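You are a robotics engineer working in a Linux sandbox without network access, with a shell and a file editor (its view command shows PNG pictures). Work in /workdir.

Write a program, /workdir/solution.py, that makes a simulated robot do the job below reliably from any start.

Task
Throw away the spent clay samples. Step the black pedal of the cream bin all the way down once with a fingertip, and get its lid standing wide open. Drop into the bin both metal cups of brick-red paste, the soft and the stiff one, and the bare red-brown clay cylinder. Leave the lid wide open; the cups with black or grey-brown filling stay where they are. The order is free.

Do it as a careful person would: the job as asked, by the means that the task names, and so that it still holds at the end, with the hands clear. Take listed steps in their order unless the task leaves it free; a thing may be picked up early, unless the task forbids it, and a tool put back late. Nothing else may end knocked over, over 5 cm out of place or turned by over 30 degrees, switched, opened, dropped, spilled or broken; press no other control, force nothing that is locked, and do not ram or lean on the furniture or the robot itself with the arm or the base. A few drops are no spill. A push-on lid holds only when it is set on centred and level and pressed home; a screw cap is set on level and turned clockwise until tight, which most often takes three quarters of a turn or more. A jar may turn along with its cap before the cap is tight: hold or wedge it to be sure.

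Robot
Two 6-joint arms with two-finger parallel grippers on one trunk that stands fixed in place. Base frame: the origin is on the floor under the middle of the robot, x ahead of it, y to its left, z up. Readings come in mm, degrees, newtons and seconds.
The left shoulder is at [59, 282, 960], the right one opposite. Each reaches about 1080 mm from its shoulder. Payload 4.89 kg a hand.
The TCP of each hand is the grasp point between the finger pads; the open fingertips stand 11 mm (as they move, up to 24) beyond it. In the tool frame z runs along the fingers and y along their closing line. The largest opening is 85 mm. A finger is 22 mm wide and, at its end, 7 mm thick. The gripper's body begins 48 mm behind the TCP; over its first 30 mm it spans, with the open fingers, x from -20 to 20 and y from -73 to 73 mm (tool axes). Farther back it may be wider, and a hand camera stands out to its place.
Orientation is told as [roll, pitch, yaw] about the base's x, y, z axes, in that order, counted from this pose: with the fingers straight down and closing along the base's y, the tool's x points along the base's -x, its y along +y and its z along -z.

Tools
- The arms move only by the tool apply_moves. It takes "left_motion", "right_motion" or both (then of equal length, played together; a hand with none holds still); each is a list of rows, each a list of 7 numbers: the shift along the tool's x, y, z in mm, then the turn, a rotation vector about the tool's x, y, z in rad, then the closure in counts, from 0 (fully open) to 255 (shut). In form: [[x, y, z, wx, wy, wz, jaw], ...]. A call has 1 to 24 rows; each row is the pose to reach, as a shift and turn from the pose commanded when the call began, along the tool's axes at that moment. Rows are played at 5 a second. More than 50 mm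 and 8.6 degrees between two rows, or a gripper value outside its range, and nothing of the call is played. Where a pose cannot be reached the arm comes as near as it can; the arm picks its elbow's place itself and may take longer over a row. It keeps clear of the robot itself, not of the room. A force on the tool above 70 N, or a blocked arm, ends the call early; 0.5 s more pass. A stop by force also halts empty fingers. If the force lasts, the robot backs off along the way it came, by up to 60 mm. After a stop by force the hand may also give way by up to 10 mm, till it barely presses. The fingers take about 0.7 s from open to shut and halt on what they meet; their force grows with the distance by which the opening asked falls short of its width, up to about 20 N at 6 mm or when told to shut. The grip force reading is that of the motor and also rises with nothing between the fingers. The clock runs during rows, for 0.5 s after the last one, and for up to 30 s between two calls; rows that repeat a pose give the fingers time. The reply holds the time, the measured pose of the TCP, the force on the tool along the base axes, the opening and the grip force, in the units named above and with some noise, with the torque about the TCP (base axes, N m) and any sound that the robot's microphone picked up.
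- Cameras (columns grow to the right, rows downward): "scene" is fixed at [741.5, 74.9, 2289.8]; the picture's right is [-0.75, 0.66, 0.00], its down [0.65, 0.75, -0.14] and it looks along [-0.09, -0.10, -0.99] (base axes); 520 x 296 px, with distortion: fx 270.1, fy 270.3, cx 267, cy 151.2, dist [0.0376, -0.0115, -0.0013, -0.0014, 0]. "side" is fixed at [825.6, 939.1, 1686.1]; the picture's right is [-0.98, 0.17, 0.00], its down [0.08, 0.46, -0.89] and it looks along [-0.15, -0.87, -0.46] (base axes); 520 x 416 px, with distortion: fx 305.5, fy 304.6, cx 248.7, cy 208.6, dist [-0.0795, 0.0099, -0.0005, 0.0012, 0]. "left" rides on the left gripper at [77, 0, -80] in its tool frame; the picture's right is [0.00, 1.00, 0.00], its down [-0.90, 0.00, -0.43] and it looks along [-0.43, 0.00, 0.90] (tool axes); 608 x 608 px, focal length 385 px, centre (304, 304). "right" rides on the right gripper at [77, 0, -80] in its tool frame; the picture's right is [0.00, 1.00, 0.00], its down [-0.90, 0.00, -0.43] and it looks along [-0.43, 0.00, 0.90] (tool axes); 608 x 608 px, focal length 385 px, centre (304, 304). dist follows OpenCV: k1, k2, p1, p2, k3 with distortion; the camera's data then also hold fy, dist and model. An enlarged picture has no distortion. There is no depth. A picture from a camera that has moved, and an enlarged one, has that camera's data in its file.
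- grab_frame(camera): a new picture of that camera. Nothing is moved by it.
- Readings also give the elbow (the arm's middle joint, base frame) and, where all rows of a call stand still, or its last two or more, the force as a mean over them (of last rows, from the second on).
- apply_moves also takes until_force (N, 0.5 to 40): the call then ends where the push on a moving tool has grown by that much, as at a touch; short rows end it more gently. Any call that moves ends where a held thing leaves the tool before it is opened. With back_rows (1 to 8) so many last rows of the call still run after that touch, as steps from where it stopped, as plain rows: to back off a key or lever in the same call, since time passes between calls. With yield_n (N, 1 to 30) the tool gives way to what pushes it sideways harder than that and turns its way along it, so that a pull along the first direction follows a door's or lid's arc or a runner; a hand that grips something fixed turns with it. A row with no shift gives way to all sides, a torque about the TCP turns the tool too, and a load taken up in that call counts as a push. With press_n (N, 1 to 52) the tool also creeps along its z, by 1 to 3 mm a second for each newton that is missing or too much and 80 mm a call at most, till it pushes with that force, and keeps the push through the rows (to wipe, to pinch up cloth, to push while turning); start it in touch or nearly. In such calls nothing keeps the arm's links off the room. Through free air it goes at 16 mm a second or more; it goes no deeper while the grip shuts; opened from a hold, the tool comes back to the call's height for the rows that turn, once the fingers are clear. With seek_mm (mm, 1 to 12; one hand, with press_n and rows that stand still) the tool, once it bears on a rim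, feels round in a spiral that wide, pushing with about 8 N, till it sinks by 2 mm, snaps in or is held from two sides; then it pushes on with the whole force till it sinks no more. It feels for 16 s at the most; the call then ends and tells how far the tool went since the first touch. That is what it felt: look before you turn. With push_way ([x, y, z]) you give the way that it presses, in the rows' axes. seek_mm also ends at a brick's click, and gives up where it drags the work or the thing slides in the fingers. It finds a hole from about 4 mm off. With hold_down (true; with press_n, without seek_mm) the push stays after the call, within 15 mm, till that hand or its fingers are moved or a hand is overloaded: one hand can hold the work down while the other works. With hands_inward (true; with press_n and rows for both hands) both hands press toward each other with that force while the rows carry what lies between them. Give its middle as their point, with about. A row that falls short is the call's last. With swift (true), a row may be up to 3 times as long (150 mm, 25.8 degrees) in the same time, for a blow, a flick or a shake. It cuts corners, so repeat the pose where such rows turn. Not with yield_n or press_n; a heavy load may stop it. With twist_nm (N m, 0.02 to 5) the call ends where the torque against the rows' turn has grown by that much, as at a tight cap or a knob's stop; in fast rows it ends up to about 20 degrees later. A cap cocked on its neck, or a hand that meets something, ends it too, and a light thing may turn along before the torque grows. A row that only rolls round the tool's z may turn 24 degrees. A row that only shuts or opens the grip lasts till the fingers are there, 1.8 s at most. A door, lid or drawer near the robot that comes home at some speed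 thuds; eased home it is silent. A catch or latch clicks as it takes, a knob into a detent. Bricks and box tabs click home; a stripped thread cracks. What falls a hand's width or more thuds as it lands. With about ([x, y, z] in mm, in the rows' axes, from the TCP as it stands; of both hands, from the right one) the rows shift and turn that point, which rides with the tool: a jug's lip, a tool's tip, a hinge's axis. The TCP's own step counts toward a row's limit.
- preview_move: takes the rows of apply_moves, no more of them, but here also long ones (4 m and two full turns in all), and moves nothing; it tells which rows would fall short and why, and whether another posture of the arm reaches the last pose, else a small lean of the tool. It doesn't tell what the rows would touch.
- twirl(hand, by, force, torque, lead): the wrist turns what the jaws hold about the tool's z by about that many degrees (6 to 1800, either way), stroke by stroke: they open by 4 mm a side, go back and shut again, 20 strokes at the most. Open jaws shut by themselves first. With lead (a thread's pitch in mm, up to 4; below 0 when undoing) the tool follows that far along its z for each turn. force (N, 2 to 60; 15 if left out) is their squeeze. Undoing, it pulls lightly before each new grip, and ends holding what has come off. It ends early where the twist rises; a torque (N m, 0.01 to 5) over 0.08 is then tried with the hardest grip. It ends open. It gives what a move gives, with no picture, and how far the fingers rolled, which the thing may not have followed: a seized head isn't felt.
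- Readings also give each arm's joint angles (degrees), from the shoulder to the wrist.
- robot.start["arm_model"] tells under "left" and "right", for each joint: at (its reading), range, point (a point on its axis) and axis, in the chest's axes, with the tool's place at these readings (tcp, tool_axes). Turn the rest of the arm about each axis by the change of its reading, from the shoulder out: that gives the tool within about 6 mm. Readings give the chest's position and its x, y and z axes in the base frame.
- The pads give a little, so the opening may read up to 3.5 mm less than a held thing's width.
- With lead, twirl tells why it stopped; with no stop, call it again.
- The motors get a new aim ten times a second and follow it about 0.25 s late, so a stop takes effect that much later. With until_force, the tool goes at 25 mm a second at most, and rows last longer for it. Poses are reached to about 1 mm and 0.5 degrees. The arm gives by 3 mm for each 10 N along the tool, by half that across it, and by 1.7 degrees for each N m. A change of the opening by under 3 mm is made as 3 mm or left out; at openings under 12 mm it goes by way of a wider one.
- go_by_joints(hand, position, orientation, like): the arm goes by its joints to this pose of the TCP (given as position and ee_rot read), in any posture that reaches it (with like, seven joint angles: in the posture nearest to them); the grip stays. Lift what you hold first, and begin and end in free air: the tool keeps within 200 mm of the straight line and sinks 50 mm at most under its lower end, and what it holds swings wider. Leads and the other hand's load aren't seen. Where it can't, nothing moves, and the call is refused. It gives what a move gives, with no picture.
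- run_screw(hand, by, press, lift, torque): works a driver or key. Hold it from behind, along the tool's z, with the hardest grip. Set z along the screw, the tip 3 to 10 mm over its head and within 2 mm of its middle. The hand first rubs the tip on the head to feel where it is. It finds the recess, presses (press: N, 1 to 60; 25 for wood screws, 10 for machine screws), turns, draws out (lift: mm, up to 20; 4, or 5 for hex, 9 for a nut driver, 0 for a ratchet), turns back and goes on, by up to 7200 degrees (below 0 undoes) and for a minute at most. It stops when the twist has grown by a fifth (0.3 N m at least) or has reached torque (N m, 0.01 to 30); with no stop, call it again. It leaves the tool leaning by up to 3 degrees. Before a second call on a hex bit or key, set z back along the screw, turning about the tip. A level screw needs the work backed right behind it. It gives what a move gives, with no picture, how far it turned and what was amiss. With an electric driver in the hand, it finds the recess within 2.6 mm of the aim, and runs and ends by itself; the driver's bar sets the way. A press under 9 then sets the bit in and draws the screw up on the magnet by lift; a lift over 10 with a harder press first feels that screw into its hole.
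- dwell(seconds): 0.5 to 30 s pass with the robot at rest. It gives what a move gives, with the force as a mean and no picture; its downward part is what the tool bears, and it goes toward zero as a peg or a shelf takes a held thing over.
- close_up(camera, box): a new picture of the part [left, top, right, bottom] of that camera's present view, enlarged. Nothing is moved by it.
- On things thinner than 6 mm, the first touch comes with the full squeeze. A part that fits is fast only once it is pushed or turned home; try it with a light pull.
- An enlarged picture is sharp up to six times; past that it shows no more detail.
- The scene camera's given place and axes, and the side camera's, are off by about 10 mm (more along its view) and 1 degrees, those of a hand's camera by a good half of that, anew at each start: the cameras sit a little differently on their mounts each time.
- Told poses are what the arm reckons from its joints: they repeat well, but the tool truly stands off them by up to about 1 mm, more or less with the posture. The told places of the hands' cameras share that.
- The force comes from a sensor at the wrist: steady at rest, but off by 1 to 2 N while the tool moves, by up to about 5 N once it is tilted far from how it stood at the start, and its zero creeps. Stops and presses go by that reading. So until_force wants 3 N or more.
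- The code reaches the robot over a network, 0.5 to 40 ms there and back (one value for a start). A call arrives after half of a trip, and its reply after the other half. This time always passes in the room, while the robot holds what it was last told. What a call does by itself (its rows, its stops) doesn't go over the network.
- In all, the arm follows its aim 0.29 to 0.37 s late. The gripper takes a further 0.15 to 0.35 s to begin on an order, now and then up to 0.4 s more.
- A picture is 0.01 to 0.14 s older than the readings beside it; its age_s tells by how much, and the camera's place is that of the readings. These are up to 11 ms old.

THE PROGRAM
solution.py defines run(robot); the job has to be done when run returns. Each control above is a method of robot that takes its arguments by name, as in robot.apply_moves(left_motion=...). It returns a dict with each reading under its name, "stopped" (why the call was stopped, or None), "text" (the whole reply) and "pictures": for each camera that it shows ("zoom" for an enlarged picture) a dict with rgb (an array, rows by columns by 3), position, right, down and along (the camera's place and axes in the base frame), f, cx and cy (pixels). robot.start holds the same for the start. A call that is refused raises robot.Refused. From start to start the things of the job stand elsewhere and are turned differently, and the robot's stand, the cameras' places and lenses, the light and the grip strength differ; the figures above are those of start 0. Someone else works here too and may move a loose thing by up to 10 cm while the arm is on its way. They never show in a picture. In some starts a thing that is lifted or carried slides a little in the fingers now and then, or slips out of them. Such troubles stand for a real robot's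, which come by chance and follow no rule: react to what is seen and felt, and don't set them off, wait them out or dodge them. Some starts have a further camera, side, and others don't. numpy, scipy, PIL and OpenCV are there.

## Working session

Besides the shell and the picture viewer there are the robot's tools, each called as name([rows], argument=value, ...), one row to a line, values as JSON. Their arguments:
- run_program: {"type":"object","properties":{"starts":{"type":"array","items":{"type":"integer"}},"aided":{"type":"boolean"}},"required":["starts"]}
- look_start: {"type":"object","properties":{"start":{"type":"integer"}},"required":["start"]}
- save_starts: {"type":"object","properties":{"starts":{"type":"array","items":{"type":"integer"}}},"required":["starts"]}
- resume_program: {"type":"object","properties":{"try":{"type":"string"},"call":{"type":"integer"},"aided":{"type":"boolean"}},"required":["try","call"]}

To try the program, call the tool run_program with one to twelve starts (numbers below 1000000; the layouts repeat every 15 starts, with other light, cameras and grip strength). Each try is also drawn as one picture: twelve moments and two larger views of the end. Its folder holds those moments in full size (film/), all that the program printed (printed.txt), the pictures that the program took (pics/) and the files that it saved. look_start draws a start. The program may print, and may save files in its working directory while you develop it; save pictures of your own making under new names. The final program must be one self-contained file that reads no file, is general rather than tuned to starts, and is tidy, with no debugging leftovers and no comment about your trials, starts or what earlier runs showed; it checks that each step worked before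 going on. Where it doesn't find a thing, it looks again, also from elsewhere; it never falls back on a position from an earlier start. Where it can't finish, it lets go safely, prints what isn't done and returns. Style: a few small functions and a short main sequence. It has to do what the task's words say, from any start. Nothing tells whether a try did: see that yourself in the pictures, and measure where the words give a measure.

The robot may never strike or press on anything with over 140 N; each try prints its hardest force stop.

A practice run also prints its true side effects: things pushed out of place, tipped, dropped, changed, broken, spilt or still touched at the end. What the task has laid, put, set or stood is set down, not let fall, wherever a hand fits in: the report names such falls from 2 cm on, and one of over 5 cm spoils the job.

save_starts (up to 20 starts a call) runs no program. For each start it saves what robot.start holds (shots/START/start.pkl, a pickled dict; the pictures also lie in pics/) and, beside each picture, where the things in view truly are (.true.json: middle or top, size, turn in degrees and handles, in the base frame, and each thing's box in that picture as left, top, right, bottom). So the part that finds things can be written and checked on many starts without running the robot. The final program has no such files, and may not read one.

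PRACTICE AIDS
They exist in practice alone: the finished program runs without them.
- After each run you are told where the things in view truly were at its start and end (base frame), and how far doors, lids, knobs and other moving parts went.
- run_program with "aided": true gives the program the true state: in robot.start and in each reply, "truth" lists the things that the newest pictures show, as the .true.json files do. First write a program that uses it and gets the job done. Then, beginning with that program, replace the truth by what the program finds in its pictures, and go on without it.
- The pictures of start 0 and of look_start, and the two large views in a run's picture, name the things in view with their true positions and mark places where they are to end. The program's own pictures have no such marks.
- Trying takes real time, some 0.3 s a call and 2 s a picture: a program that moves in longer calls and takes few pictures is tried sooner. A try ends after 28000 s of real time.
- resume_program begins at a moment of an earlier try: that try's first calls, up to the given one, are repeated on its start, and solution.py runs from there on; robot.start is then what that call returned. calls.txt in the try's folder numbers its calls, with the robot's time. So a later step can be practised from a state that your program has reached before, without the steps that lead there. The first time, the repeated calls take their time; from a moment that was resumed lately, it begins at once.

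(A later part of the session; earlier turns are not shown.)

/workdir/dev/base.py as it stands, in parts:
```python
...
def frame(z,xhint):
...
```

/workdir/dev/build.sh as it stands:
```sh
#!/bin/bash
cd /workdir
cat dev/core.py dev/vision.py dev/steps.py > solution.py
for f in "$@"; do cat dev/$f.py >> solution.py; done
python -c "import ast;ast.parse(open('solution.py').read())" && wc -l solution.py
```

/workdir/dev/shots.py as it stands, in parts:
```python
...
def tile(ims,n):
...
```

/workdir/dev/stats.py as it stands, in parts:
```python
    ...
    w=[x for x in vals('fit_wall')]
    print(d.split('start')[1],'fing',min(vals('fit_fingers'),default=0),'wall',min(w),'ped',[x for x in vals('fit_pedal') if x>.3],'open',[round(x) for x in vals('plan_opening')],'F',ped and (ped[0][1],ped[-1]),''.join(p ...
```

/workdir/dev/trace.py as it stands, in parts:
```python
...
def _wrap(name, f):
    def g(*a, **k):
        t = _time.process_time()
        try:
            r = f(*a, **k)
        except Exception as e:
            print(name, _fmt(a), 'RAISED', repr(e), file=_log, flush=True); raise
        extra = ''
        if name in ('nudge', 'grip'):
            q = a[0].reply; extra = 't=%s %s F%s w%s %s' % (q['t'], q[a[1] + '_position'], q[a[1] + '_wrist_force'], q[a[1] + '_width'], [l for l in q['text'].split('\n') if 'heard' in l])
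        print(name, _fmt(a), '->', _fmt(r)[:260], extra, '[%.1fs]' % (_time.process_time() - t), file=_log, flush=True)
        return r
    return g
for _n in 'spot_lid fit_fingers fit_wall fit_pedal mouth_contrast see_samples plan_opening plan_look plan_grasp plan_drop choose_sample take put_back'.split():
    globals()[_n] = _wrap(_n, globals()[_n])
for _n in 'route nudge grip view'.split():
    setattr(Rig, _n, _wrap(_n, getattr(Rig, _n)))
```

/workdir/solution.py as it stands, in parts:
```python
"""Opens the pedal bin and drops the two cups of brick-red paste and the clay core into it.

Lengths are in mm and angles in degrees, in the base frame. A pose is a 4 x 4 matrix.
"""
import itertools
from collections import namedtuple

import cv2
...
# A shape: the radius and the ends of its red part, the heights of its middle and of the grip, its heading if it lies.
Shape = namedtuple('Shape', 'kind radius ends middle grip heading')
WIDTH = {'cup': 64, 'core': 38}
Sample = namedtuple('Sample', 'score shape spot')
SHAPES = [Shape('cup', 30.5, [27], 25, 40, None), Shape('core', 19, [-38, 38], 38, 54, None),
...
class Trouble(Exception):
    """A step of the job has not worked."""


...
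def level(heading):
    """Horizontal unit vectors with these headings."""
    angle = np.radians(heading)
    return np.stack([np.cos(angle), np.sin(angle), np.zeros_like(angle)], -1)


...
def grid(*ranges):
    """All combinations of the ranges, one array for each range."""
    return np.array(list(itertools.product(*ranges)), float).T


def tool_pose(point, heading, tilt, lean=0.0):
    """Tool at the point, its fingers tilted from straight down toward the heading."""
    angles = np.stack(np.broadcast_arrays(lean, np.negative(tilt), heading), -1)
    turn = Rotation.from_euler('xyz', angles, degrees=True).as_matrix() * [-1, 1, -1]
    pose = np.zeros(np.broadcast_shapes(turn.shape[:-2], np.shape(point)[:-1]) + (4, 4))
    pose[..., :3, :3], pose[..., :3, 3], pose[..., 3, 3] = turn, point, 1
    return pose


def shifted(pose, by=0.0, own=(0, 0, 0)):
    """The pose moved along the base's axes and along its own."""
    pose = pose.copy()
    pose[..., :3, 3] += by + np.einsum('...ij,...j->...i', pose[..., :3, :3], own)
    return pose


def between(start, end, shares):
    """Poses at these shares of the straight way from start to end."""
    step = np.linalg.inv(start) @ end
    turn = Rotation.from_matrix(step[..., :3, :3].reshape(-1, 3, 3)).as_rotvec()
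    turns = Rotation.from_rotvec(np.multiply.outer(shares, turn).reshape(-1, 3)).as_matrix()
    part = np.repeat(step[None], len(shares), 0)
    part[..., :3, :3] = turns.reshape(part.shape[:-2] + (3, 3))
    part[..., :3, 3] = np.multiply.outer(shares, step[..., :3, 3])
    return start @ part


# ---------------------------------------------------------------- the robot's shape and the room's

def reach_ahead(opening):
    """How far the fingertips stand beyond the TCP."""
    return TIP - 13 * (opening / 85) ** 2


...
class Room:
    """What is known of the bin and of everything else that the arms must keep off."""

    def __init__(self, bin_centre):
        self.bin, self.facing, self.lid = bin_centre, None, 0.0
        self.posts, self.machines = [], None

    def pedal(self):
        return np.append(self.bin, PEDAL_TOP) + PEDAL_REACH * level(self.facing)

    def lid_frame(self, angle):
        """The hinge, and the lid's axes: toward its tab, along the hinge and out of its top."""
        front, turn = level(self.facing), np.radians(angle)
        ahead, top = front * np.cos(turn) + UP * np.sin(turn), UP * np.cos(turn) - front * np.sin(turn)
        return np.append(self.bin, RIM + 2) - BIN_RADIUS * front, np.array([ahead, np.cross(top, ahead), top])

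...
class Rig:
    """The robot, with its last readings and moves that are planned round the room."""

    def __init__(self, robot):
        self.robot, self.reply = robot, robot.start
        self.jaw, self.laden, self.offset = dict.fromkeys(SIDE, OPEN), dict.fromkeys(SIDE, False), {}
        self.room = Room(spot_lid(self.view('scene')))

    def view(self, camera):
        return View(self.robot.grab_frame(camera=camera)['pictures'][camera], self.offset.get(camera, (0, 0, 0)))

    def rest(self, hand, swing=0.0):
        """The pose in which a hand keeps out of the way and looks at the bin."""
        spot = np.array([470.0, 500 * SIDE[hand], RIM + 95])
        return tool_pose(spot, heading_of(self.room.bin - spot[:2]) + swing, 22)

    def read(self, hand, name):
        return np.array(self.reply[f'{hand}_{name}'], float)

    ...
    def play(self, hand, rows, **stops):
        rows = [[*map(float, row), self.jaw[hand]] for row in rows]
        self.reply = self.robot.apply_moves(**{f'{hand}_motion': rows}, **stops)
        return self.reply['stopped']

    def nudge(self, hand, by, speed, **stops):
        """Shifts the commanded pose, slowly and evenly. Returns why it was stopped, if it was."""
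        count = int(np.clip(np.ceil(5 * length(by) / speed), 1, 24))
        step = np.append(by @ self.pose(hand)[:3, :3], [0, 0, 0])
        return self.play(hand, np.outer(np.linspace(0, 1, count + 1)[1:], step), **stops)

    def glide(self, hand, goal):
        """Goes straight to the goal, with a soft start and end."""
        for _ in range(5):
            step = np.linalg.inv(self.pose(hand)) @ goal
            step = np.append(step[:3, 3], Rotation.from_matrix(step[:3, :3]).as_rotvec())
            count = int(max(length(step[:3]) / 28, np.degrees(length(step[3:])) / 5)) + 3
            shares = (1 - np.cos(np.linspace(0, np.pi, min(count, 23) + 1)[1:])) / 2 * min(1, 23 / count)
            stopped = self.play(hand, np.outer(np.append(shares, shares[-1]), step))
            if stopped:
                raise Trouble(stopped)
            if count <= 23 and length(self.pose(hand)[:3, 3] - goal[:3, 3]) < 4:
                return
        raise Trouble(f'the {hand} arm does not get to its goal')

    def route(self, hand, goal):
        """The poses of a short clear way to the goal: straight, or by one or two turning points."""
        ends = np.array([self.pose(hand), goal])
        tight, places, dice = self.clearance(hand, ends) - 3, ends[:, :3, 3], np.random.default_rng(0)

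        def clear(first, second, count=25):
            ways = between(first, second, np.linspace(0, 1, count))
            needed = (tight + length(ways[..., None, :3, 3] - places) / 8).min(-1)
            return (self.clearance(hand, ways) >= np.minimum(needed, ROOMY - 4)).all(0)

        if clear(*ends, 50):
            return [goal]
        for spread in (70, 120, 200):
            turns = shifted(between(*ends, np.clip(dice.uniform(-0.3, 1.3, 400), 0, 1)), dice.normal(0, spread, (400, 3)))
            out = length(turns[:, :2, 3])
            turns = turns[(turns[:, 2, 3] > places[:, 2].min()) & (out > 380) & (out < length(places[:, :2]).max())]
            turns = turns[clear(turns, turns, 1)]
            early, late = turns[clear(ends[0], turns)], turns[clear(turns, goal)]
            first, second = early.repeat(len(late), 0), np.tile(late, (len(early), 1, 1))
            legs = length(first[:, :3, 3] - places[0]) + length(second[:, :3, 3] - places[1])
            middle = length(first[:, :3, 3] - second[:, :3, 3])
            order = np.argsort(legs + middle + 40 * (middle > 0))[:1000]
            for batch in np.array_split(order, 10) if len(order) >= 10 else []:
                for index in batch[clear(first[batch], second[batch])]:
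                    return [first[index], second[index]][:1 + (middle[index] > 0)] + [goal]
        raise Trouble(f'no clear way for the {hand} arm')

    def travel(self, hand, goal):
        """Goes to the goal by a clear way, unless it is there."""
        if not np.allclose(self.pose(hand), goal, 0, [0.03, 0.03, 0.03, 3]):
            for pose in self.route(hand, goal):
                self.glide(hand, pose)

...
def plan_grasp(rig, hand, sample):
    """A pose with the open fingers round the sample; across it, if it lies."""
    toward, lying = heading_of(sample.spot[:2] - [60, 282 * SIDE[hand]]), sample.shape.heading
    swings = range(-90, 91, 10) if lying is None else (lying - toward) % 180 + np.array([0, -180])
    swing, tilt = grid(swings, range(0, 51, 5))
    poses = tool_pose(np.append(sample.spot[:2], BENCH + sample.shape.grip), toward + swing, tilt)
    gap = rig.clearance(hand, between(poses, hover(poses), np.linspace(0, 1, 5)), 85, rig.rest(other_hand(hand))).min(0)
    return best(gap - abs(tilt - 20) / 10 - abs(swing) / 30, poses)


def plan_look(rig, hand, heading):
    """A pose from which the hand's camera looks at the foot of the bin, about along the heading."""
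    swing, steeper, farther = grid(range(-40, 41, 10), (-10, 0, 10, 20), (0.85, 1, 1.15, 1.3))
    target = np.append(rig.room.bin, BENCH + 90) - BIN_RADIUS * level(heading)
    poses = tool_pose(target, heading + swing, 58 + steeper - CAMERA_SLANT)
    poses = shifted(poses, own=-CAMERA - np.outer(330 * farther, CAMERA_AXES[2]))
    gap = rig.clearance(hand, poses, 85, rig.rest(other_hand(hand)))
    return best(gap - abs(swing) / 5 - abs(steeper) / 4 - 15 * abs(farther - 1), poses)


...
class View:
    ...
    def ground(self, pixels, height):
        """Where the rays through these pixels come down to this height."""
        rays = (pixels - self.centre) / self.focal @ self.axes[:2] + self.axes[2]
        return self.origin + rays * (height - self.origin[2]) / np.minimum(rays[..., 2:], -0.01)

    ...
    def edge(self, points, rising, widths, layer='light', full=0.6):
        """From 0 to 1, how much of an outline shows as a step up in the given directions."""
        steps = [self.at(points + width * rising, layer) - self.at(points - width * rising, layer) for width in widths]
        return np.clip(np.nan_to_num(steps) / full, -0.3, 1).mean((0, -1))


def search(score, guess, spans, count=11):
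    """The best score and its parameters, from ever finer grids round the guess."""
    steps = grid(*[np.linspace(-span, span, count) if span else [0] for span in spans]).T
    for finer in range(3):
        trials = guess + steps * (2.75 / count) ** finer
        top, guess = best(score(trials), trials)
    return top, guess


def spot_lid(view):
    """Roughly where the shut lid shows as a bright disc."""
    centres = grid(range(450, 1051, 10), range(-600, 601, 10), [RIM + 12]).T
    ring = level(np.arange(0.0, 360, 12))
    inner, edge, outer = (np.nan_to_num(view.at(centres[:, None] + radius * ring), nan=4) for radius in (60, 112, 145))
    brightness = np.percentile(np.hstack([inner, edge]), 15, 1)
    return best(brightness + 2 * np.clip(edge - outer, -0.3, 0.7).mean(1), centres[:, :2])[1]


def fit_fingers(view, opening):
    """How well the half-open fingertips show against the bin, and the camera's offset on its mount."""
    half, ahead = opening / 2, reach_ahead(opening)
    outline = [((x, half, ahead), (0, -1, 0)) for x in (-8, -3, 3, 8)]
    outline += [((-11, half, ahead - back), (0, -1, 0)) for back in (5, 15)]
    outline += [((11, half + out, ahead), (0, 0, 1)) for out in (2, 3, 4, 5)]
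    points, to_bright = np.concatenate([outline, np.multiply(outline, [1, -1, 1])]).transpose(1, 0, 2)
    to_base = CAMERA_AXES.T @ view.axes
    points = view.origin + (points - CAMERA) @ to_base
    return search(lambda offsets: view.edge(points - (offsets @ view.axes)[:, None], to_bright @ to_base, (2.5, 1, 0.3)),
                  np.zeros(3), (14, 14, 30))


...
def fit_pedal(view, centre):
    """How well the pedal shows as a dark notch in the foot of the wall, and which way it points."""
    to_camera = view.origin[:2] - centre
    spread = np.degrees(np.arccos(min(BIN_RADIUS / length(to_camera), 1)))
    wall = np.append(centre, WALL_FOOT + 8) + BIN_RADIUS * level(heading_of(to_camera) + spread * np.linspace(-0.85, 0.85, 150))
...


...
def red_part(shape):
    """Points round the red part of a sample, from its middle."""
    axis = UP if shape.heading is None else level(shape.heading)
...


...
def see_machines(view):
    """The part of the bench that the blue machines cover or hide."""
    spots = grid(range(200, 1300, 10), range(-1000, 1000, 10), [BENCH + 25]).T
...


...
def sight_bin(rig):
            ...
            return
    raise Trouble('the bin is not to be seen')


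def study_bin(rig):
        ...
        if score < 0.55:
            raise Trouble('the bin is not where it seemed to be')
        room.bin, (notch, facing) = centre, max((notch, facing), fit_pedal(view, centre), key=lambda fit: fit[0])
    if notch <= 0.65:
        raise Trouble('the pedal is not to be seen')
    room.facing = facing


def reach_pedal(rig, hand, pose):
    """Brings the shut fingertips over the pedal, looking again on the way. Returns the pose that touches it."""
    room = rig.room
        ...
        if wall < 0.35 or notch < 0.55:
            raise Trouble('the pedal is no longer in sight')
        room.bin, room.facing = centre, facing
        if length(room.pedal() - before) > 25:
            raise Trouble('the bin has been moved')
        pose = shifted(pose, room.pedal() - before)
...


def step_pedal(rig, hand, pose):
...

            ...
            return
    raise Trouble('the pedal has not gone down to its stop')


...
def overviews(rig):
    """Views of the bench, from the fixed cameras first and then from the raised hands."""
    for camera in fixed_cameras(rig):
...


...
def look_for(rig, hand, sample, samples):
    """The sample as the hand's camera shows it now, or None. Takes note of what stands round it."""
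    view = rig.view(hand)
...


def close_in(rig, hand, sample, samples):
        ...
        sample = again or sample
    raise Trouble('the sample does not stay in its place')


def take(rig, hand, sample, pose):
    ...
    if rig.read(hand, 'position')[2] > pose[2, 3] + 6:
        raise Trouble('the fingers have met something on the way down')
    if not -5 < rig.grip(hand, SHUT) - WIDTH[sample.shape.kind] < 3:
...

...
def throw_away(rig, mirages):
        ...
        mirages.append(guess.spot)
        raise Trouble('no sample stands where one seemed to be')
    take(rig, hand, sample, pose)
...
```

```bash
cd /workdir && cat > dev/core.py <<'E'
"""Opens the pedal bin and drops the two cups of brick-red paste and the clay core into it.

One hand steps the pedal down, which raises the lid most of the way; the other tips the lid back to its stop.
Each sample is then found by its colour and outline, gripped, and let go over the bin's mouth.

Lengths are in mm and angles in degrees, in the base frame. A pose is a 4 x 4 matrix.
"""
import itertools
from collections import namedtuple

import cv2
import numpy as np
from scipy import interpolate, ndimage, spatial
from scipy.spatial.transform import Rotation

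# The robot. TIP is how far the shut fingertips stand beyond the TCP; ROOMY is a gap that needs no more care.
UP = np.array([0.0, 0.0, 1.0])
SIDE = {'left': 1, 'right': -1}
OPEN, HALF_OPEN, SHUT = 0, 150, 255
TIP, ROOMY = 24.0, 20.0
CAMERA, CAMERA_SLANT = np.array([77.0, 0, -80]), 25.5
CAMERA_AXES = np.array([[0, 1, 0], [-0.903, 0, -0.429], [-0.429, 0, 0.903]])

# The bench and the bin. The pedal's back edge and the spot to step on count from the bin's axis.
BENCH = 870.0
MACHINE_TOP = BENCH + 165
BIN_RADIUS, WALL_FOOT, RIM, LID_TOP = 123.0, BENCH + 26, BENCH + 347, BENCH + 380
PEDAL_TOP, PEDAL_BACK, PEDAL_SPOT, PEDAL_HALF_WIDTH, PEDAL_STROKE = BENCH + 44, 128.0, 158.0, 44.0, 26.0
LID_AJAR, LID_WIDE = 68.0, 94.0

# A sample's shape: radius and ends of its red part, heights of its middle and of the grip, heading if it lies.
Shape = namedtuple('Shape', 'kind radius ends middle grip heading')
Sample = namedtuple('Sample', 'score shape spot')
WIDTH = {'cup': 64, 'core': 38}
SHAPES = [Shape('cup', 30.5, [27], 25, 38, None), Shape('core', 19, [-38, 38], 38, 50, None),
          *(Shape('cup', 30.5, [25], 32, 36, heading) for heading in range(0, 360, 10)),
          *(Shape('core', 19, [-38, 38], 19, 28, heading) for heading in range(0, 180, 10))]


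class Trouble(Exception):
    """A step of the job has not worked."""


# ---------------------------------------------------------------- geometry

def level(heading):
    """Horizontal unit vectors with these headings."""
    angle = np.radians(heading)
    return np.stack([np.cos(angle), np.sin(angle), np.zeros_like(angle)], -1)


def heading_of(vector):
    return np.degrees(np.arctan2(vector[..., 1], vector[..., 0]))


def length(vectors):
    return np.linalg.norm(vectors, axis=-1)


def grid(*ranges):
    """All combinations of the ranges, one array for each range."""
    return np.array(list(itertools.product(*ranges)), float).T


def best(scores, *choices):
    """The highest score, and what goes with it in each array of choices."""
    index = np.argmax(scores)
    return (scores[index], *(choice[index] for choice in choices))


def tool_pose(point, heading, tilt, lean=0.0):
    """Tool at the point, its fingers tilted from straight down toward the heading."""
    angles = np.stack(np.broadcast_arrays(lean, np.negative(tilt), heading), -1)
    turn = Rotation.from_euler('xyz', angles, degrees=True).as_matrix() * [-1, 1, -1]
    pose = np.zeros(np.broadcast_shapes(turn.shape[:-2], np.shape(point)[:-1]) + (4, 4))
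    pose[..., :3, :3], pose[..., :3, 3], pose[..., 3, 3] = turn, point, 1
    return pose


def shifted(pose, by=0.0, own=(0, 0, 0)):
    """The pose moved along the base's axes and along its own."""
    pose = pose.copy()
    pose[..., :3, 3] += by + np.einsum('...ij,...j->...i', pose[..., :3, :3], own)
    return pose


def hover(pose):
    return shifted(pose, 110 * UP, own=(0, 0, -30))


def between(start, end, shares):
    """Poses at these shares of the straight way from start to end."""
    step = np.linalg.inv(start) @ end
    turn = Rotation.from_matrix(step[..., :3, :3].reshape(-1, 3, 3)).as_rotvec()
    turns = Rotation.from_rotvec(np.multiply.outer(shares, turn).reshape(-1, 3)).as_matrix()
    part = np.repeat(step[None], len(shares), 0)
    part[..., :3, :3] = turns.reshape(part.shape[:-2] + (3, 3))
    part[..., :3, 3] = np.multiply.outer(shares, step[..., :3, 3])
    return start @ part


# ---------------------------------------------------------------- the robot's shape and the room's

def other_hand(hand):
    return 'right' if hand == 'left' else 'left'


def from_shoulder(hand, spot):
    return spot[:2] - [60, 282 * SIDE[hand]]


def reach_ahead(opening):
    """How far the fingertips stand beyond the TCP."""
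    return TIP - 13 * (opening / 85) ** 2


def hand_balls(opening):
    """Balls (x, y, z, radius) in the tool frame that cover the hand, the four of the fingertips first."""
    half, ahead = opening / 2, reach_ahead(opening)
    finger = [(half + 3, ahead - 9, 9), (half + 5, ahead - 28, 11), (28 + 0.36 * opening, -33, 16),
              (48 + opening / 12, -58, 17), (30 + opening / 3, -80, 17)]
    body = [(0, 0, -75, 32), (82, 0, -95, 22), (55, 0, -110, 14), (-40, 0, -98, 28), (0, 0, -125, 42),
            (0, 0, -165, 42), (0, 0, -205, 44), (0, 0, -242, 46), (0, 0, -272, 46)]
    return np.array([(0, side * y, z, radius) for y, z, radius in finger for side in (-1, 1)] + body)


def arm_balls(hand, poses, opening):
    """Centres and radii of balls that cover hand and arm, and how far the poses are within the arm's range."""
    upper, fore, offset, side = 425.0, 392.0, 134.0, SIDE[hand]
    base = np.array([60.0, 420.0 * side, 960.0])
    wrist = poses[..., :3, 3] - 242 * poses[..., :3, 2]
    swing = np.degrees(np.arcsin(offset / np.maximum(length((wrist - base)[..., :2]), offset)))
    across = level(heading_of(wrist - base) + side * swing + 90)
    link = np.cross(poses[..., :3, 2], across)
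    unlocked = np.maximum(length(link), 1e-6)
    link = link / unlocked[..., None]
    shoulder, bend, out = base - side * offset * across, wrist - 100 * link, side * 127 * across
    span = length(bend - shoulder)[..., None]
    line, along = (bend - shoulder) / span, (upper ** 2 - fore ** 2 + span ** 2) / (2 * span)
    elbow = shoulder + along * line + np.sqrt(np.maximum(upper ** 2 - along ** 2, 0)) * np.cross(line, across)
    limbs = [(shoulder, elbow, 6, 66), (elbow + out, bend + out, 7, 60),
             (bend + 1.15 * out, bend - 20 * link, 3, 52), (bend + 45 * link, wrist, 1, 46)]
    limbs = [(a + (b - a) * share, radius) for a, b, count, radius in limbs for share in np.linspace(0, 1, count)]
    own = hand_balls(opening)
    centres = poses[..., None, :3, 3] + own[:, :3] @ np.swapaxes(poses[..., :3, :3], -1, -2)
    centres = np.concatenate([centres, np.stack([centre for centre, _ in limbs], -2)], -2)
    roll = np.degrees(np.arccos(np.clip(-np.sum(link * poses[..., :3, 0], -1), -1, 1)))
    off_trunk = length(elbow[..., :2] - [-120, 0]) - 260
    reach = np.min([808 - span[..., 0], span[..., 0] - 280, 200 * (unlocked - 0.4), 160 - roll, off_trunk], 0)
    return centres, np.concatenate([own[:, 3], [radius for _, radius in limbs]]), reach


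def outside(aside, above):
    """Distance to a cylinder from the distances to its wall and to its end."""
    return np.where((aside > 0) & (above > 0), np.hypot(aside, above), np.maximum(aside, above))


class Room:
    """What is known of the bin and of everything else that the arms must keep off."""

    def __init__(self, bin_centre):
        self.bin, self.facing, self.lid = bin_centre, None, 0.0
        self.samples, self.machines = [], None

    def pedal(self):
        return np.append(self.bin, PEDAL_TOP) + PEDAL_SPOT * level(self.facing)

    def lid_frame(self, angle):
        """The hinge, and the lid's axes: toward its tab, along the hinge and out of its top."""
        front, turn = level(self.facing), np.radians(angle)
        ahead, top = front * np.cos(turn) + UP * np.sin(turn), UP * np.cos(turn) - front * np.sin(turn)
        return np.append(self.bin, RIM + 2) - BIN_RADIUS * front, np.array([ahead, np.cross(top, ahead), top])

    def to_lid(self, points, angle):
        if self.facing is None:
            return outside(length(points[..., :2] - self.bin) - BIN_RADIUS - 32, points[..., 2] - LID_TOP)
        hinge, axes = self.lid_frame(angle)
        local = (points - hinge) @ axes.T
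        disc = outside(length(local[..., :2] - [BIN_RADIUS, 0]) - 130, abs(local[..., 2] - 13) - 18)
        tab = length(np.maximum(abs(local - [258, 0, 2]) - [18, 42, 6], 0))
        return np.minimum(disc, tab)

    def distance(self, points, lid=None):
        """How far the points are from the nearest thing."""
        places, heights = points[..., :2], points[..., 2]
        gaps = [heights - BENCH + 12, outside(length(places - self.bin) - BIN_RADIUS - 5, heights - RIM),
                self.to_lid(points, self.lid if lid is None else lid)]
        for _, shape, spot in self.samples:
            radius = shape.radius + 3 if shape.heading is None else 42
            gaps.append(outside(length(places - spot[:2]) - radius, heights - spot[2] - shape.middle - 4))
        if self.machines is not None:
            aside = self.machines.query(places, distance_upper_bound=100)[0]
            gaps.append(np.hypot(aside, np.maximum(heights - MACHINE_TOP, 0)))
        return np.min(gaps, 0)


# ---------------------------------------------------------------- moving

class Rig:
    """The robot, with its last readings and moves that are planned round the room."""

    def __init__(self, robot):
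        self.robot, self.reply = robot, robot.start
        self.jaw, self.taken_at, self.camera_offset = dict.fromkeys(SIDE, OPEN), {}, {}
        self.fixed_cameras = [camera for camera in ('scene', 'side') if camera in robot.start['pictures']]
        self.room = Room(spot_lid(View(robot.start['pictures']['scene'])))

    def view(self, camera):
        picture = self.robot.grab_frame(camera=camera)['pictures'][camera]
        return View(picture, self.camera_offset.get(camera, (0, 0, 0)))

    def read(self, hand, name):
        return np.array(self.reply[f'{hand}_{name}'], float)

    def pose(self, hand):
        roll, pitch, yaw = self.read(hand, 'ee_rot')
        return tool_pose(self.read(hand, 'position'), yaw, -pitch, roll)

    def rest(self, hand, swing=0.0):
        """The pose in which a hand keeps out of the way and looks at the bin."""
        spot = np.array([470.0, 500 * SIDE[hand], RIM + 120])
        return tool_pose(spot, heading_of(self.room.bin - spot[:2]) + swing, 22)

    def clearance(self, hand, poses, opening=85, other_pose=None, lid=None, touching=False):
        """The least gap to the room and the other arm at each pose; below zero where it is out of reach."""
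        centres, radii, reach = arm_balls(hand, poses, opening)
        if touching:
            centres, radii = centres[..., 4:, :], radii[4:]
        gaps, other = self.room.distance(centres, lid) - radii, other_hand(hand)
        for centre, radius in zip(*arm_balls(other, self.rest(other) if other_pose is None else other_pose, 85)[:2]):
            gaps = np.minimum(gaps, length(centres - centre) - radii - radius - 25)
        gap = np.minimum(gaps.min(-1), np.where(reach < 0, reach - ROOMY, ROOMY))
        if hand in self.taken_at:
            gap = np.minimum(gap, self.room.distance(poses[..., :3, 3]) - 45)
        return gap

    def play(self, hand, rows, **stops):
        rows = [[*map(float, row), self.jaw[hand]] for row in rows]
        self.reply = self.robot.apply_moves(**{f'{hand}_motion': rows}, **stops)
        return self.reply['stopped']

    def grip(self, hand, jaw):
        """Sets the fingers and returns their opening."""
        if jaw != self.jaw[hand]:
            self.jaw[hand] = jaw
            self.play(hand, np.zeros((4, 6)))
        return self.read(hand, 'width')

    def nudge(self, hand, by, speed, **stops):
        """Shifts the commanded pose, slowly and evenly. Returns why it was stopped, if it was."""
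        count = int(np.clip(np.ceil(5 * length(by) / speed), 1, 24))
        step = np.append(by @ self.pose(hand)[:3, :3], [0, 0, 0])
        return self.play(hand, np.outer(np.linspace(0, 1, count + 1)[1:], step), **stops)

    def glide(self, hand, goal):
        """Goes straight to the goal, with a soft start and end."""
        for _ in range(5):
            step = np.linalg.inv(self.pose(hand)) @ goal
            step = np.append(step[:3, 3], Rotation.from_matrix(step[:3, :3]).as_rotvec())
            count = int(max(length(step[:3]) / 28, np.degrees(length(step[3:])) / 5)) + 3
            shares = (1 - np.cos(np.linspace(0, np.pi, min(count, 23) + 1)[1:])) / 2 * min(1, 23 / count)
            stopped = self.play(hand, np.outer(np.append(shares, shares[-1]), step))
            if stopped:
                raise Trouble(stopped)
            if count <= 23 and length(self.read(hand, 'position') - goal[:3, 3]) < 4:
                return
        raise Trouble(f'the {hand} arm does not get to its goal')

    def travel(self, hand, goal):
        """Goes to the goal by a clear way, unless it is there."""
        if not np.allclose(self.pose(hand), goal, 0, [0.03, 0.03, 0.03, 3]):
            for pose in plan_route(self, hand, goal):
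                self.glide(hand, pose)


# ---------------------------------------------------------------- choosing ways and poses

def plan_route(rig, hand, goal):
    """The poses of a short clear way to the goal: straight, or by one or two turning points."""
    state = rig.read(hand, 'width'), rig.pose(other_hand(hand))
    ends, dice = np.array([rig.pose(hand), goal]), np.random.default_rng(0)
    tight, places = rig.clearance(hand, ends, *state) - 3, ends[:, :3, 3]

    def clear(first, second, count=25):
        ways = between(first, second, np.linspace(0, 1, count))
        needed = (tight + length(ways[..., None, :3, 3] - places) / 8).min(-1)
        return (rig.clearance(hand, ways, *state) >= np.minimum(needed, ROOMY - 4)).all(0)

    if clear(*ends, 50):
        return [goal]
    for spread in (70, 120, 200):
        turns = shifted(between(*ends, np.clip(dice.uniform(-0.3, 1.3, 400), 0, 1)), dice.normal(0, spread, (400, 3)))
        out, high = length(turns[:, :2, 3]), turns[:, 2, 3] > places[:, 2].min()
        turns = turns[high & (out > 380) & (out < length(places[:, :2]).max()) & clear(turns, turns, 1)]
        turns = np.concatenate([ends, turns])
        early, late = turns[clear(ends[0], turns)], turns[clear(turns, goal)]
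        first, second = early.repeat(len(late), 0), np.tile(late, (len(early), 1, 1))
        middle = length(first[:, :3, 3] - second[:, :3, 3])
        legs = length(first[:, :3, 3] - places[0]) + length(second[:, :3, 3] - places[1])
        order = np.argsort(legs + middle + 40 * (middle > 0))[:1000]
        for batch in np.split(order, range(100, len(order), 100)):
            for index in batch[clear(first[batch], second[batch])]:
                way = [ends[0], first[index], second[index], goal]
                return [pose for last, pose in zip(way, way[1:]) if not np.array_equal(last, pose)]
    raise Trouble(f'there is no clear way for the {hand} arm')


def plan_look(rig, hand, heading):
    """A pose from which the hand's camera looks at the foot of the bin, about along the heading."""
    swing, steeper, farther = grid(range(-40, 41, 10), (-10, 0, 10, 20), (0.85, 1, 1.15, 1.3))
    target = np.append(rig.room.bin, BENCH + 90) - BIN_RADIUS * level(heading)
    poses = tool_pose(target, heading + swing, 58 + steeper - CAMERA_SLANT)
    poses = shifted(poses, own=-CAMERA - np.outer(330 * farther, CAMERA_AXES[2]))
    return best(rig.clearance(hand, poses) - abs(swing) / 5 - abs(steeper) / 4 - 15 * abs(farther - 1), poses)


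def plan_push(rig, hand, other_pose):
    """Poses of the shut fingertips: just before the raised lid, and where they have tipped it to its stop."""
    height, aside, swing, tilt = grid((125, 150, 180), (-95, -75, -40, 0, 40, 75, 95), range(-90, 91, 15), (65, 80))
    (hinge, axes), front = rig.room.lid_frame(90), level(rig.room.facing)
    spots = hinge + np.outer(height, axes[0]) + np.outer(aside, axes[1])
    upright = shifted(tool_pose(spots, rig.room.facing + 180 + swing, tilt), own=(0, 0, -TIP))
    touch, end = (shifted(upright, np.outer(height / np.tan(np.radians(lid)), front)) for lid in (LID_AJAR, LID_WIDE))
    start = shifted(touch, 45 * front)
    stages = (start, LID_AJAR), (touch, LID_AJAR), (shifted(end, 15 * front), LID_WIDE)
    gap = np.min([rig.clearance(hand, poses, 0, other_pose, lid, touching=True) for poses, lid in stages], 0)
    off = np.hypot(height - BIN_RADIUS, aside)
    awkward = abs(swing) / 30 + abs(tilt - 80) / 20 + (180 - height) / 12 + off / 20 + 50 * (off > 100)
    return best(gap - awkward, start, end)


def plan_step(rig):
    """The hand for the pedal and its pose with the shut fingertips on it, such that the other gets at the lid."""
    swing, tilt = grid(range(-60, 61, 15), (25, 30, 35, 45))
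    poses, plans = shifted(tool_pose(rig.room.pedal(), rig.room.facing + 180 + swing, tilt), own=(-11, 0, -TIP)), []
    stroke = np.array([shifted(poses, height * UP) for height in (90, 0, -30)])
    for hand in SIDE:
        steps = rig.clearance(hand, stroke, 0, touching=True).min(0) - abs(swing) / 15 - abs(tilt - 25) / 5
        for index in np.argsort(-steps)[:4]:
            push = plan_push(rig, other_hand(hand), stroke[-1, index])[0]
            plans.append((min(steps[index], push) + (steps[index] + push) / 10, hand, poses[index]))
    return max(plans, key=lambda plan: plan[0])


def plan_grasp(rig, hand, sample):
    """A pose with the open fingers round the sample; across it, if it lies."""
    toward, lying = heading_of(from_shoulder(hand, sample.spot)), sample.shape.heading
    swings = range(-90, 91, 10) if lying is None else (lying - toward) % 180 - np.array([0, 180])
    swing, tilt = grid(swings, range(0, 51, 5))
    poses = tool_pose(np.append(sample.spot[:2], BENCH + sample.shape.grip), toward + swing, tilt)
    gap = rig.clearance(hand, between(poses, hover(poses), np.linspace(0, 1, 5))).min(0)
    return best(gap - abs(tilt - 20) / 10 - abs(swing) / 30, poses)


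def plan_drop(rig, hand):
    """A pose that holds a sample just over the bin's mouth."""
    ahead, aside, swing, tilt = grid((-40, -20, 0, 20), range(-40, 41, 20), range(-45, 46, 15), range(15, 76, 10))
    toward, off = heading_of(from_shoulder(hand, rig.room.bin)), np.hypot(ahead, aside)
    spots = np.append(rig.room.bin, RIM + 66) + np.outer(ahead, level(toward)) + np.outer(aside, level(toward + 90))
    poses = tool_pose(spots, toward + swing, tilt)
    awkward = abs(swing) / 30 + abs(tilt - 35) / 10 + off / 10 + 50 * (off > 46)
    return best(rig.clearance(hand, poses) - awkward, poses)
E
cat > dev/vision.py <<'E'


# ---------------------------------------------------------------- seeing

class View:
    """A picture, freed of distortion, as maps of log brightness and colour, and the camera that took it."""

    def __init__(self, picture, offset=(0, 0, 0)):
        self.focal, self.centre = picture['f'], np.array([picture['cx'], picture['cy']])
        self.axes = np.array([picture[name] for name in ('right', 'down', 'along')], float)
        self.origin = picture['position'] + offset @ self.axes
        rgb = picture['rgb']
        if 'dist' in picture:
            lens = np.array([[self.focal, 0, self.centre[0]], [0, picture['fy'], self.centre[1]], [0, 0, 1]])
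            rgb = cv2.undistort(rgb, lens, np.array(picture['dist']))
        red, green, blue = np.log(cv2.GaussianBlur(rgb / 1.0, (0, 0), 0.7) + 12).transpose(2, 0, 1)
        self.maps = {'light': red, 'red': np.minimum(red - green, 0.65 * (red - blue)),
                     'blue': np.where(green > 4.3, blue - red, 0)}

    def pixels(self, points):
        local = (points - self.origin) @ self.axes.T
        return self.centre + self.focal * local[..., :2] / np.maximum(local[..., 2:], 1)

    def pixel_size(self, point):
        return length(point - self.origin) / self.focal

    def ground(self, pixels, height):
        """Where the rays through these pixels come down to this height."""
        rays = (pixels - self.centre) / self.focal @ self.axes[:2] + self.axes[2]
        return self.origin + rays * (height - self.origin[2]) / np.minimum(rays[..., 2:], -0.01)

    def at(self, points, name='light'):
        """The map's values at these points; not a number outside the picture."""
        places = np.moveaxis(self.pixels(points)[..., ::-1], -1, 0)
        return ndimage.map_coordinates(self.maps[name], places, order=1, cval=np.nan)

    def edge(self, points, rising, widths, name='light', full=0.6):
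        """From 0 to 1, how much of an outline shows as a step up in the given directions."""
        steps = [self.at(points + width * rising, name) - self.at(points - width * rising, name) for width in widths]
        return np.clip(np.nan_to_num(steps) / full, -0.3, 1).mean((0, -1))

    def round_bin(self, centre, shares):
        """Directions from the bin's axis to its wall; the shares -1 and 1 give the wall's two visible sides."""
        away = self.origin[:2] - centre
        return level(heading_of(away) + shares * np.degrees(np.arccos(min(BIN_RADIUS / length(away), 1))))


def search(score, guess, spans, count=11):
    """The best score and its parameters, from ever finer grids round the guess."""
    steps = grid(*[np.linspace(-span, span, count) if span else [0] for span in spans]).T
    for finer in range(3):
        trials = guess + steps * (2.75 / count) ** finer
        top, guess = best(score(trials), trials)
    return top, guess


def spot_lid(view):
    """Roughly where the shut lid shows as a bright disc."""
    centres, ring = grid(range(450, 1051, 10), range(-600, 601, 10), [RIM + 12]).T, level(np.arange(0, 360, 12))
    inner, edge, outer = (np.nan_to_num(view.at(centres[:, None] + radius * ring), nan=4) for radius in (60, 112, 145))
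    brightness = np.percentile(np.hstack([inner, edge]), 15, 1)
    return best(brightness + 2 * np.clip(edge - outer, -0.3, 0.7).mean(1), centres[:, :2])[1]


def fit_fingers(view, opening):
    """How well the half-open fingertips show against the bin, and the camera's offset on its mount."""
    half, ahead = opening / 2, reach_ahead(opening)
    outline = [((x, half, ahead), (0, -1, 0)) for x in (-8, -3, 3, 8)]
    outline += [((-11, half, ahead - back), (0, -1, 0)) for back in (5, 15)]
    outline += [((11, half + out, ahead), (0, 0, 1)) for out in (2, 3, 4, 5)]
    points, rising = np.concatenate([outline, np.multiply(outline, [1, -1, 1])]).transpose(1, 0, 2)
    to_base = CAMERA_AXES.T @ view.axes
    points, rising = view.origin + (points - CAMERA) @ to_base, rising @ to_base
    return search(lambda offsets: view.edge(points - (offsets @ view.axes)[:, None], rising, (2.5, 1, 0.3)),
                  np.zeros(3), (14, 14, 30))


def fit_wall(view, centre, span=120):
    """How well the foot and the sides of the bin's cream wall show near this centre, and where its centre is."""
    shares = np.concatenate([np.linspace(-0.9, 0.9, 16), [-1] * 6, [1] * 6])
    heights = np.concatenate([[0] * 16, *[np.linspace(25, 125, 6)] * 2])[:, None]
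    for reach in (span, span / 8):
        outward = view.round_bin(centre, shares)
        outline, rising = BIN_RADIUS * outward + heights * UP, np.where(heights > 0, -outward, UP)
        score, foot = search(lambda feet: view.edge(feet[:, None] + outline, rising, (10, 4, 1.2)),
                             np.append(centre, WALL_FOOT), (reach, reach, 0), 31)
        centre = foot[:2]
    return score, centre


def fit_pedal(view, centre):
    """How well the pedal shows as a dark notch in the foot of the wall, and which way it points."""
    wall = np.append(centre, WALL_FOOT + 8) + BIN_RADIUS * view.round_bin(centre, np.linspace(-0.85, 0.85, 150))
    dark = np.clip(np.nan_to_num(view.at(wall + 24 * UP) - view.at(wall)) * 4 - 1, 0, 1)
    crossing = view.ground(view.pixels(wall), PEDAL_TOP) - np.append(centre, 0)
    headings = heading_of(view.origin[:2] - centre) + np.arange(-80, 81)
    hidden = (level(headings) @ crossing.T > PEDAL_BACK) & (abs(level(headings + 90) @ crossing.T) < PEDAL_HALF_WIDTH)
    return best(np.minimum(hidden, dark).sum(1) / np.maximum(np.maximum(hidden, dark).sum(1), 25), headings)


def mouth_is_dark(view, centre):
    """Whether the bin's dark inside shows where the shut lid would be."""
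    return np.mean(view.at(np.append(centre, RIM) + 55 * level(np.arange(0, 360, 30))) < 4.45) > 0.3


def red_part(shape):
    """Points round the red part of a sample, from its middle."""
    axis, across = UP if shape.heading is None else level(shape.heading), level((shape.heading or 0) + 90)
    ring = level(np.arange(0, 360, 15))[:, :2] @ [across, np.cross(axis, across)]
    return np.concatenate([shape.radius * ring + end * axis for end in shape.ends])


def fit_shape(view, shape, pixel):
    """The sample of this shape that best fits the red patch round the pixel."""
    body = red_part(shape)
    spot = view.ground(pixel, BENCH + shape.middle + body[:, 2].mean()) - body.mean(0)
    if shape.kind == 'cup' and body.mean(0) @ (view.origin - spot) < 8 * length(view.origin - spot):
        return Sample(0.0, shape, spot)
    corners = spatial.ConvexHull(view.pixels(spot + body), qhull_options='QJ').vertices
    hull = body[np.append(corners, corners[0])]
    way = np.append(0, np.cumsum(length(np.diff(hull, axis=0))))
    outline = interpolate.interp1d(way, hull, axis=0)(np.linspace(0, way[-1], 32, endpoint=False))
    inward = np.cross(spot + outline - view.origin, np.roll(outline, -1, 0) - np.roll(outline, 1, 0))
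    inward *= max(1, view.pixel_size(spot) / 1.5) / length(inward)[:, None]
    score, spot = search(lambda spots: view.edge(spots[:, None] + outline, inward, (6, 3, 1.5), 'red', 0.5),
                         spot, (30, 30, 0))
    return Sample(score - 0.08 * (shape.heading is not None), shape, spot)


def patch_middles(view, mask):
    """The middle pixels of those patches of the mask that are within reach and as wide as a sample."""
    patches, depth = ndimage.label(mask)[0], ndimage.distance_transform_edt(mask)
    for patch in np.unique(patches[depth > 1.2]):
        own = depth * (patches == patch)
        pixel = np.array(ndimage.center_of_mass(own ** 4))[::-1]
        spot = view.ground(pixel, BENCH + 40)
        if 8 < own.max() * view.pixel_size(spot) < 50 and 400 < length(spot[:2]) < 1200 and spot[0] > 0:
            yield pixel


def see_samples(view):
    """The red samples in view, the surest first. A second pass finds one that shows partly behind another."""
    red, samples = (view.maps['red'] > 0.26).astype(np.uint8), []
    for _ in range(2):
        for pixel in patch_middles(view, red):
            fit = max((fit_shape(view, shape, pixel) for shape in SHAPES), key=lambda fit: fit.score)
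            covered = view.pixels(fit.spot + 1.25 * red_part(fit.shape))
            cv2.fillConvexPoly(red, cv2.convexHull(covered.round().astype(np.int32)), 0)
            if fit.score > 0.38:
                samples.append(fit)
    samples.sort(key=lambda fit: -fit.score)
    return [fit for rank, fit in enumerate(samples) if apart(fit, samples[:rank], 38)]


def apart(sample, others, gap):
    return all(length(sample.spot[:2] - other.spot[:2]) > gap for other in others)


def see_machines(view):
    """The part of the bench that the blue machines cover or hide."""
    spots = grid(range(200, 1300, 10), range(-1000, 1000, 10), [BENCH + 25]).T
    return spatial.cKDTree(spots[view.at(spots, 'blue') > 0.45, :2])
E
cat > dev/steps.py <<'E'


# ---------------------------------------------------------------- opening the bin

def sight_bin(rig):
    """Finds the bin from afar: where a fixed camera shows its lid, or else anywhere ahead of the robot."""
    room = rig.room
    room.facing, room.lid = None, 0.0
    shown = (spot_lid(rig.view(camera)) for camera in rig.fixed_cameras)
    for guess in itertools.chain(shown, grid((650, 850), (-300, -100, 100, 300)).T):
        room.bin, hand = guess, 'left' if guess[1] > 0 else 'right'
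        rig.travel(hand, rig.rest(hand))
        score, centre = fit_wall(rig.view(hand), guess)
        if score > 0.55:
            room.bin = centre
            return
    raise Trouble('the bin is not to be seen')


def study_bin(rig, hand, pose):
    """Looks at the bin from near and gauges the hand's camera against it. Returns the pedal's fit."""
    rig.travel(other_hand(hand), rig.rest(other_hand(hand)))
    opening = rig.grip(hand, HALF_OPEN)
    rig.travel(hand, pose)
    score, offset = fit_fingers(rig.view(hand), opening)
    if score > 0.7:
        rig.camera_offset[hand] = offset
    view = rig.view(hand)
    score, centre = fit_wall(view, rig.room.bin)
    if score < 0.55:
        raise Trouble('the bin is not where it seemed to be')
    rig.room.bin = centre
    return fit_pedal(view, centre)


def find_pedal(rig):
    """Looks from farther and farther round the bin, till the pedal is found and both cameras are gauged."""
    notch = facing = 0.0
    for swing, hand in itertools.product((20, 60, 90), ('right', 'left')):
        if notch < 0.65 or hand not in rig.camera_offset:
            gap, pose = plan_look(rig, hand, heading_of(rig.room.bin) - swing * SIDE[hand])
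            if gap > 0:
                notch, facing = max((notch, facing), study_bin(rig, hand, pose))
    if notch < 0.65:
        raise Trouble('the pedal is not to be seen')
    rig.room.facing = facing


def reach_pedal(rig, hand, pose):
    """Brings the shut fingertips over the pedal, looking again on the way. Returns the pose that touches it."""
    room = rig.room
    rig.grip(hand, SHUT)
    for height, outward, span in ((130, 40, 120), (25, 0, 8)):
        rig.travel(hand, shifted(pose, height * UP + outward * level(room.facing)))
        view, before = rig.view(hand), room.pedal()
        wall, centre = fit_wall(view, room.bin, span)
        notch, facing = fit_pedal(view, centre)
        if wall < 0.35 or notch < 0.55:
            raise Trouble('the pedal is no longer in sight')
        room.bin, room.facing = centre, facing
        if length(room.pedal() - before) > 25:
            raise Trouble('the bin has been moved')
        pose = shifted(pose, room.pedal() - before)
    return pose


def step_pedal(rig, hand, pose):
    """Presses the pedal down until it goes no farther, and keeps it there."""
    rig.glide(hand, shifted(pose, 12 * UP))
    rig.nudge(hand, -36 * UP, 12, until_force=40)
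    for _ in range(16):
        before = pose[2, 3] - rig.read(hand, 'position')[2]
        rig.nudge(hand, -2.5 * UP, 6)
        depth, force = pose[2, 3] - rig.read(hand, 'position')[2], rig.read(hand, 'wrist_force')[2]
        if depth > PEDAL_STROKE + 12 or force > 55:
            break
        if depth > PEDAL_STROKE and depth - before < 0.8 and force > 10:
            rig.room.lid = LID_AJAR
            return
    raise Trouble('the pedal has not gone down to its stop')


def push_lid(rig, hand):
    """Tips the raised lid back until the fingers feel its stop."""
    _, start, end = plan_push(rig, hand, rig.pose(other_hand(hand)))
    back = -level(rig.room.facing)

    def way_left():
        return (end[:3, 3] - rig.read(hand, 'position')) @ back

    rig.grip(hand, SHUT)
    rig.travel(hand, start)
    rig.nudge(hand, (way_left() - 28) * back, 25, until_force=6)
    felt = any(rig.nudge(hand, (way_left() + beyond) * back, 9, until_force=4) and way_left() < 22
               for beyond in (15, 20, 25))
    rig.glide(hand, start)
    if not felt:
        raise Trouble('the lid has not come to its stop')
    rig.room.lid = LID_WIDE


def open_bin(rig):
    sight_bin(rig)
    find_pedal(rig)
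    withdraw(rig)
    gap, hand, pose = plan_step(rig)
    if gap < -15:
        raise Trouble('the arms do not get at both the pedal and the lid')
    step_pedal(rig, hand, reach_pedal(rig, hand, pose))
    push_lid(rig, other_hand(hand))


def bin_has_moved(rig, view):
    """Whether the view shows the bin in another place, which is then noted."""
    score, centre = fit_wall(view, rig.room.bin)
    moved = score > 0.55 and length(centre - rig.room.bin) > 30
    if moved:
        rig.room.bin = centre
    return moved


def bin_is_open(rig):
    """Whether the lid has been tipped back and stays there, as seen by the resting hand that is more before it."""
    room = rig.room
    if room.lid != LID_WIDE:
        return False
    view = rig.view(max(SIDE, key=lambda hand: (rig.read(hand, 'position') - room.pedal()) @ level(room.facing)))
    bin_has_moved(rig, view)
    return mouth_is_dark(view, room.bin)


# ---------------------------------------------------------------- throwing the samples away

def overviews(rig):
    """Views of the bench, from the fixed cameras first and then from the raised hands."""
    for camera in rig.fixed_cameras:
        yield rig.view(camera)
    for hand, swing in itertools.product(SIDE, (0, 35, 70, 105, -35)):
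        rig.travel(hand, rig.rest(hand, swing * SIDE[hand]))
        yield rig.view(hand)


def choose_sample(rig, count, mistaken):
    """The hand and the sample that are easiest to bring together; the other samples are noted."""
    room, drop = rig.room, {hand: plan_drop(rig, hand)[0] for hand in SIDE}
    for view in overviews(rig):
        samples = [sample for sample in see_samples(view)
                   if length(sample.spot[:2] - room.bin) > BIN_RADIUS and apart(sample, mistaken, 30)]
        choices = []
        for hand, sample in itertools.product(SIDE, samples[:count]):
            room.samples = [other for other in samples if other is not sample]
            gap = min(plan_grasp(rig, hand, sample)[0], drop[hand])
            if gap > -15:
                choices.append((gap - length(from_shoulder(hand, sample.spot)) / 40, hand, sample, room.samples))
        if choices:
            _, hand, sample, room.samples = max(choices, key=lambda choice: choice[0])
            return hand, sample
    raise Trouble('no sample is to be seen within reach')


def look_for(rig, hand, sample):
    """The sample as the hand's camera shows it now, or None. Takes note of what stands round it."""
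    room, view = rig.room, rig.view(hand)
    seen = see_samples(view)
    near = [fit for fit in seen if fit.score > 0.5 and not apart(fit, [sample], 160)]
    found = min(near, key=lambda fit: length(fit.spot - sample.spot), default=None)
    if found:
        unseen = [old for old in room.samples if apart(old, seen, 60)]
        room.samples, room.machines = [fit for fit in seen if fit is not found] + unseen, see_machines(view)
    return found


def hover_over(rig, hand, sample):
    """Goes over the sample and returns the pose that grips it."""
    gap, pose = plan_grasp(rig, hand, sample)
    if gap < -15:
        raise Trouble('the sample leaves no room for the hand')
    rig.travel(hand, hover(pose))
    return pose


def close_in(rig, hand, sample, mistaken):
    """Brings the open fingers just over the sample, following it if it moves. Returns its kind and the grip's pose."""
    for _ in range(5):
        hover_over(rig, hand, sample)
        guess, sample = sample, look_for(rig, hand, sample)
        if not sample:
            mistaken.append(guess)
            raise Trouble('no sample stands where one seemed to be')
        if apart(sample, [guess], 50):
            continue
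        pose = hover_over(rig, hand, sample)
        rig.glide(hand, shifted(pose, 52 * UP))
        again = look_for(rig, hand, sample)
        if again and not apart(again, [sample], 10):
            return sample.shape.kind, shifted(pose, (again.spot - sample.spot) * [1, 1, 0])
        rig.glide(hand, hover(pose))
        sample = again or sample
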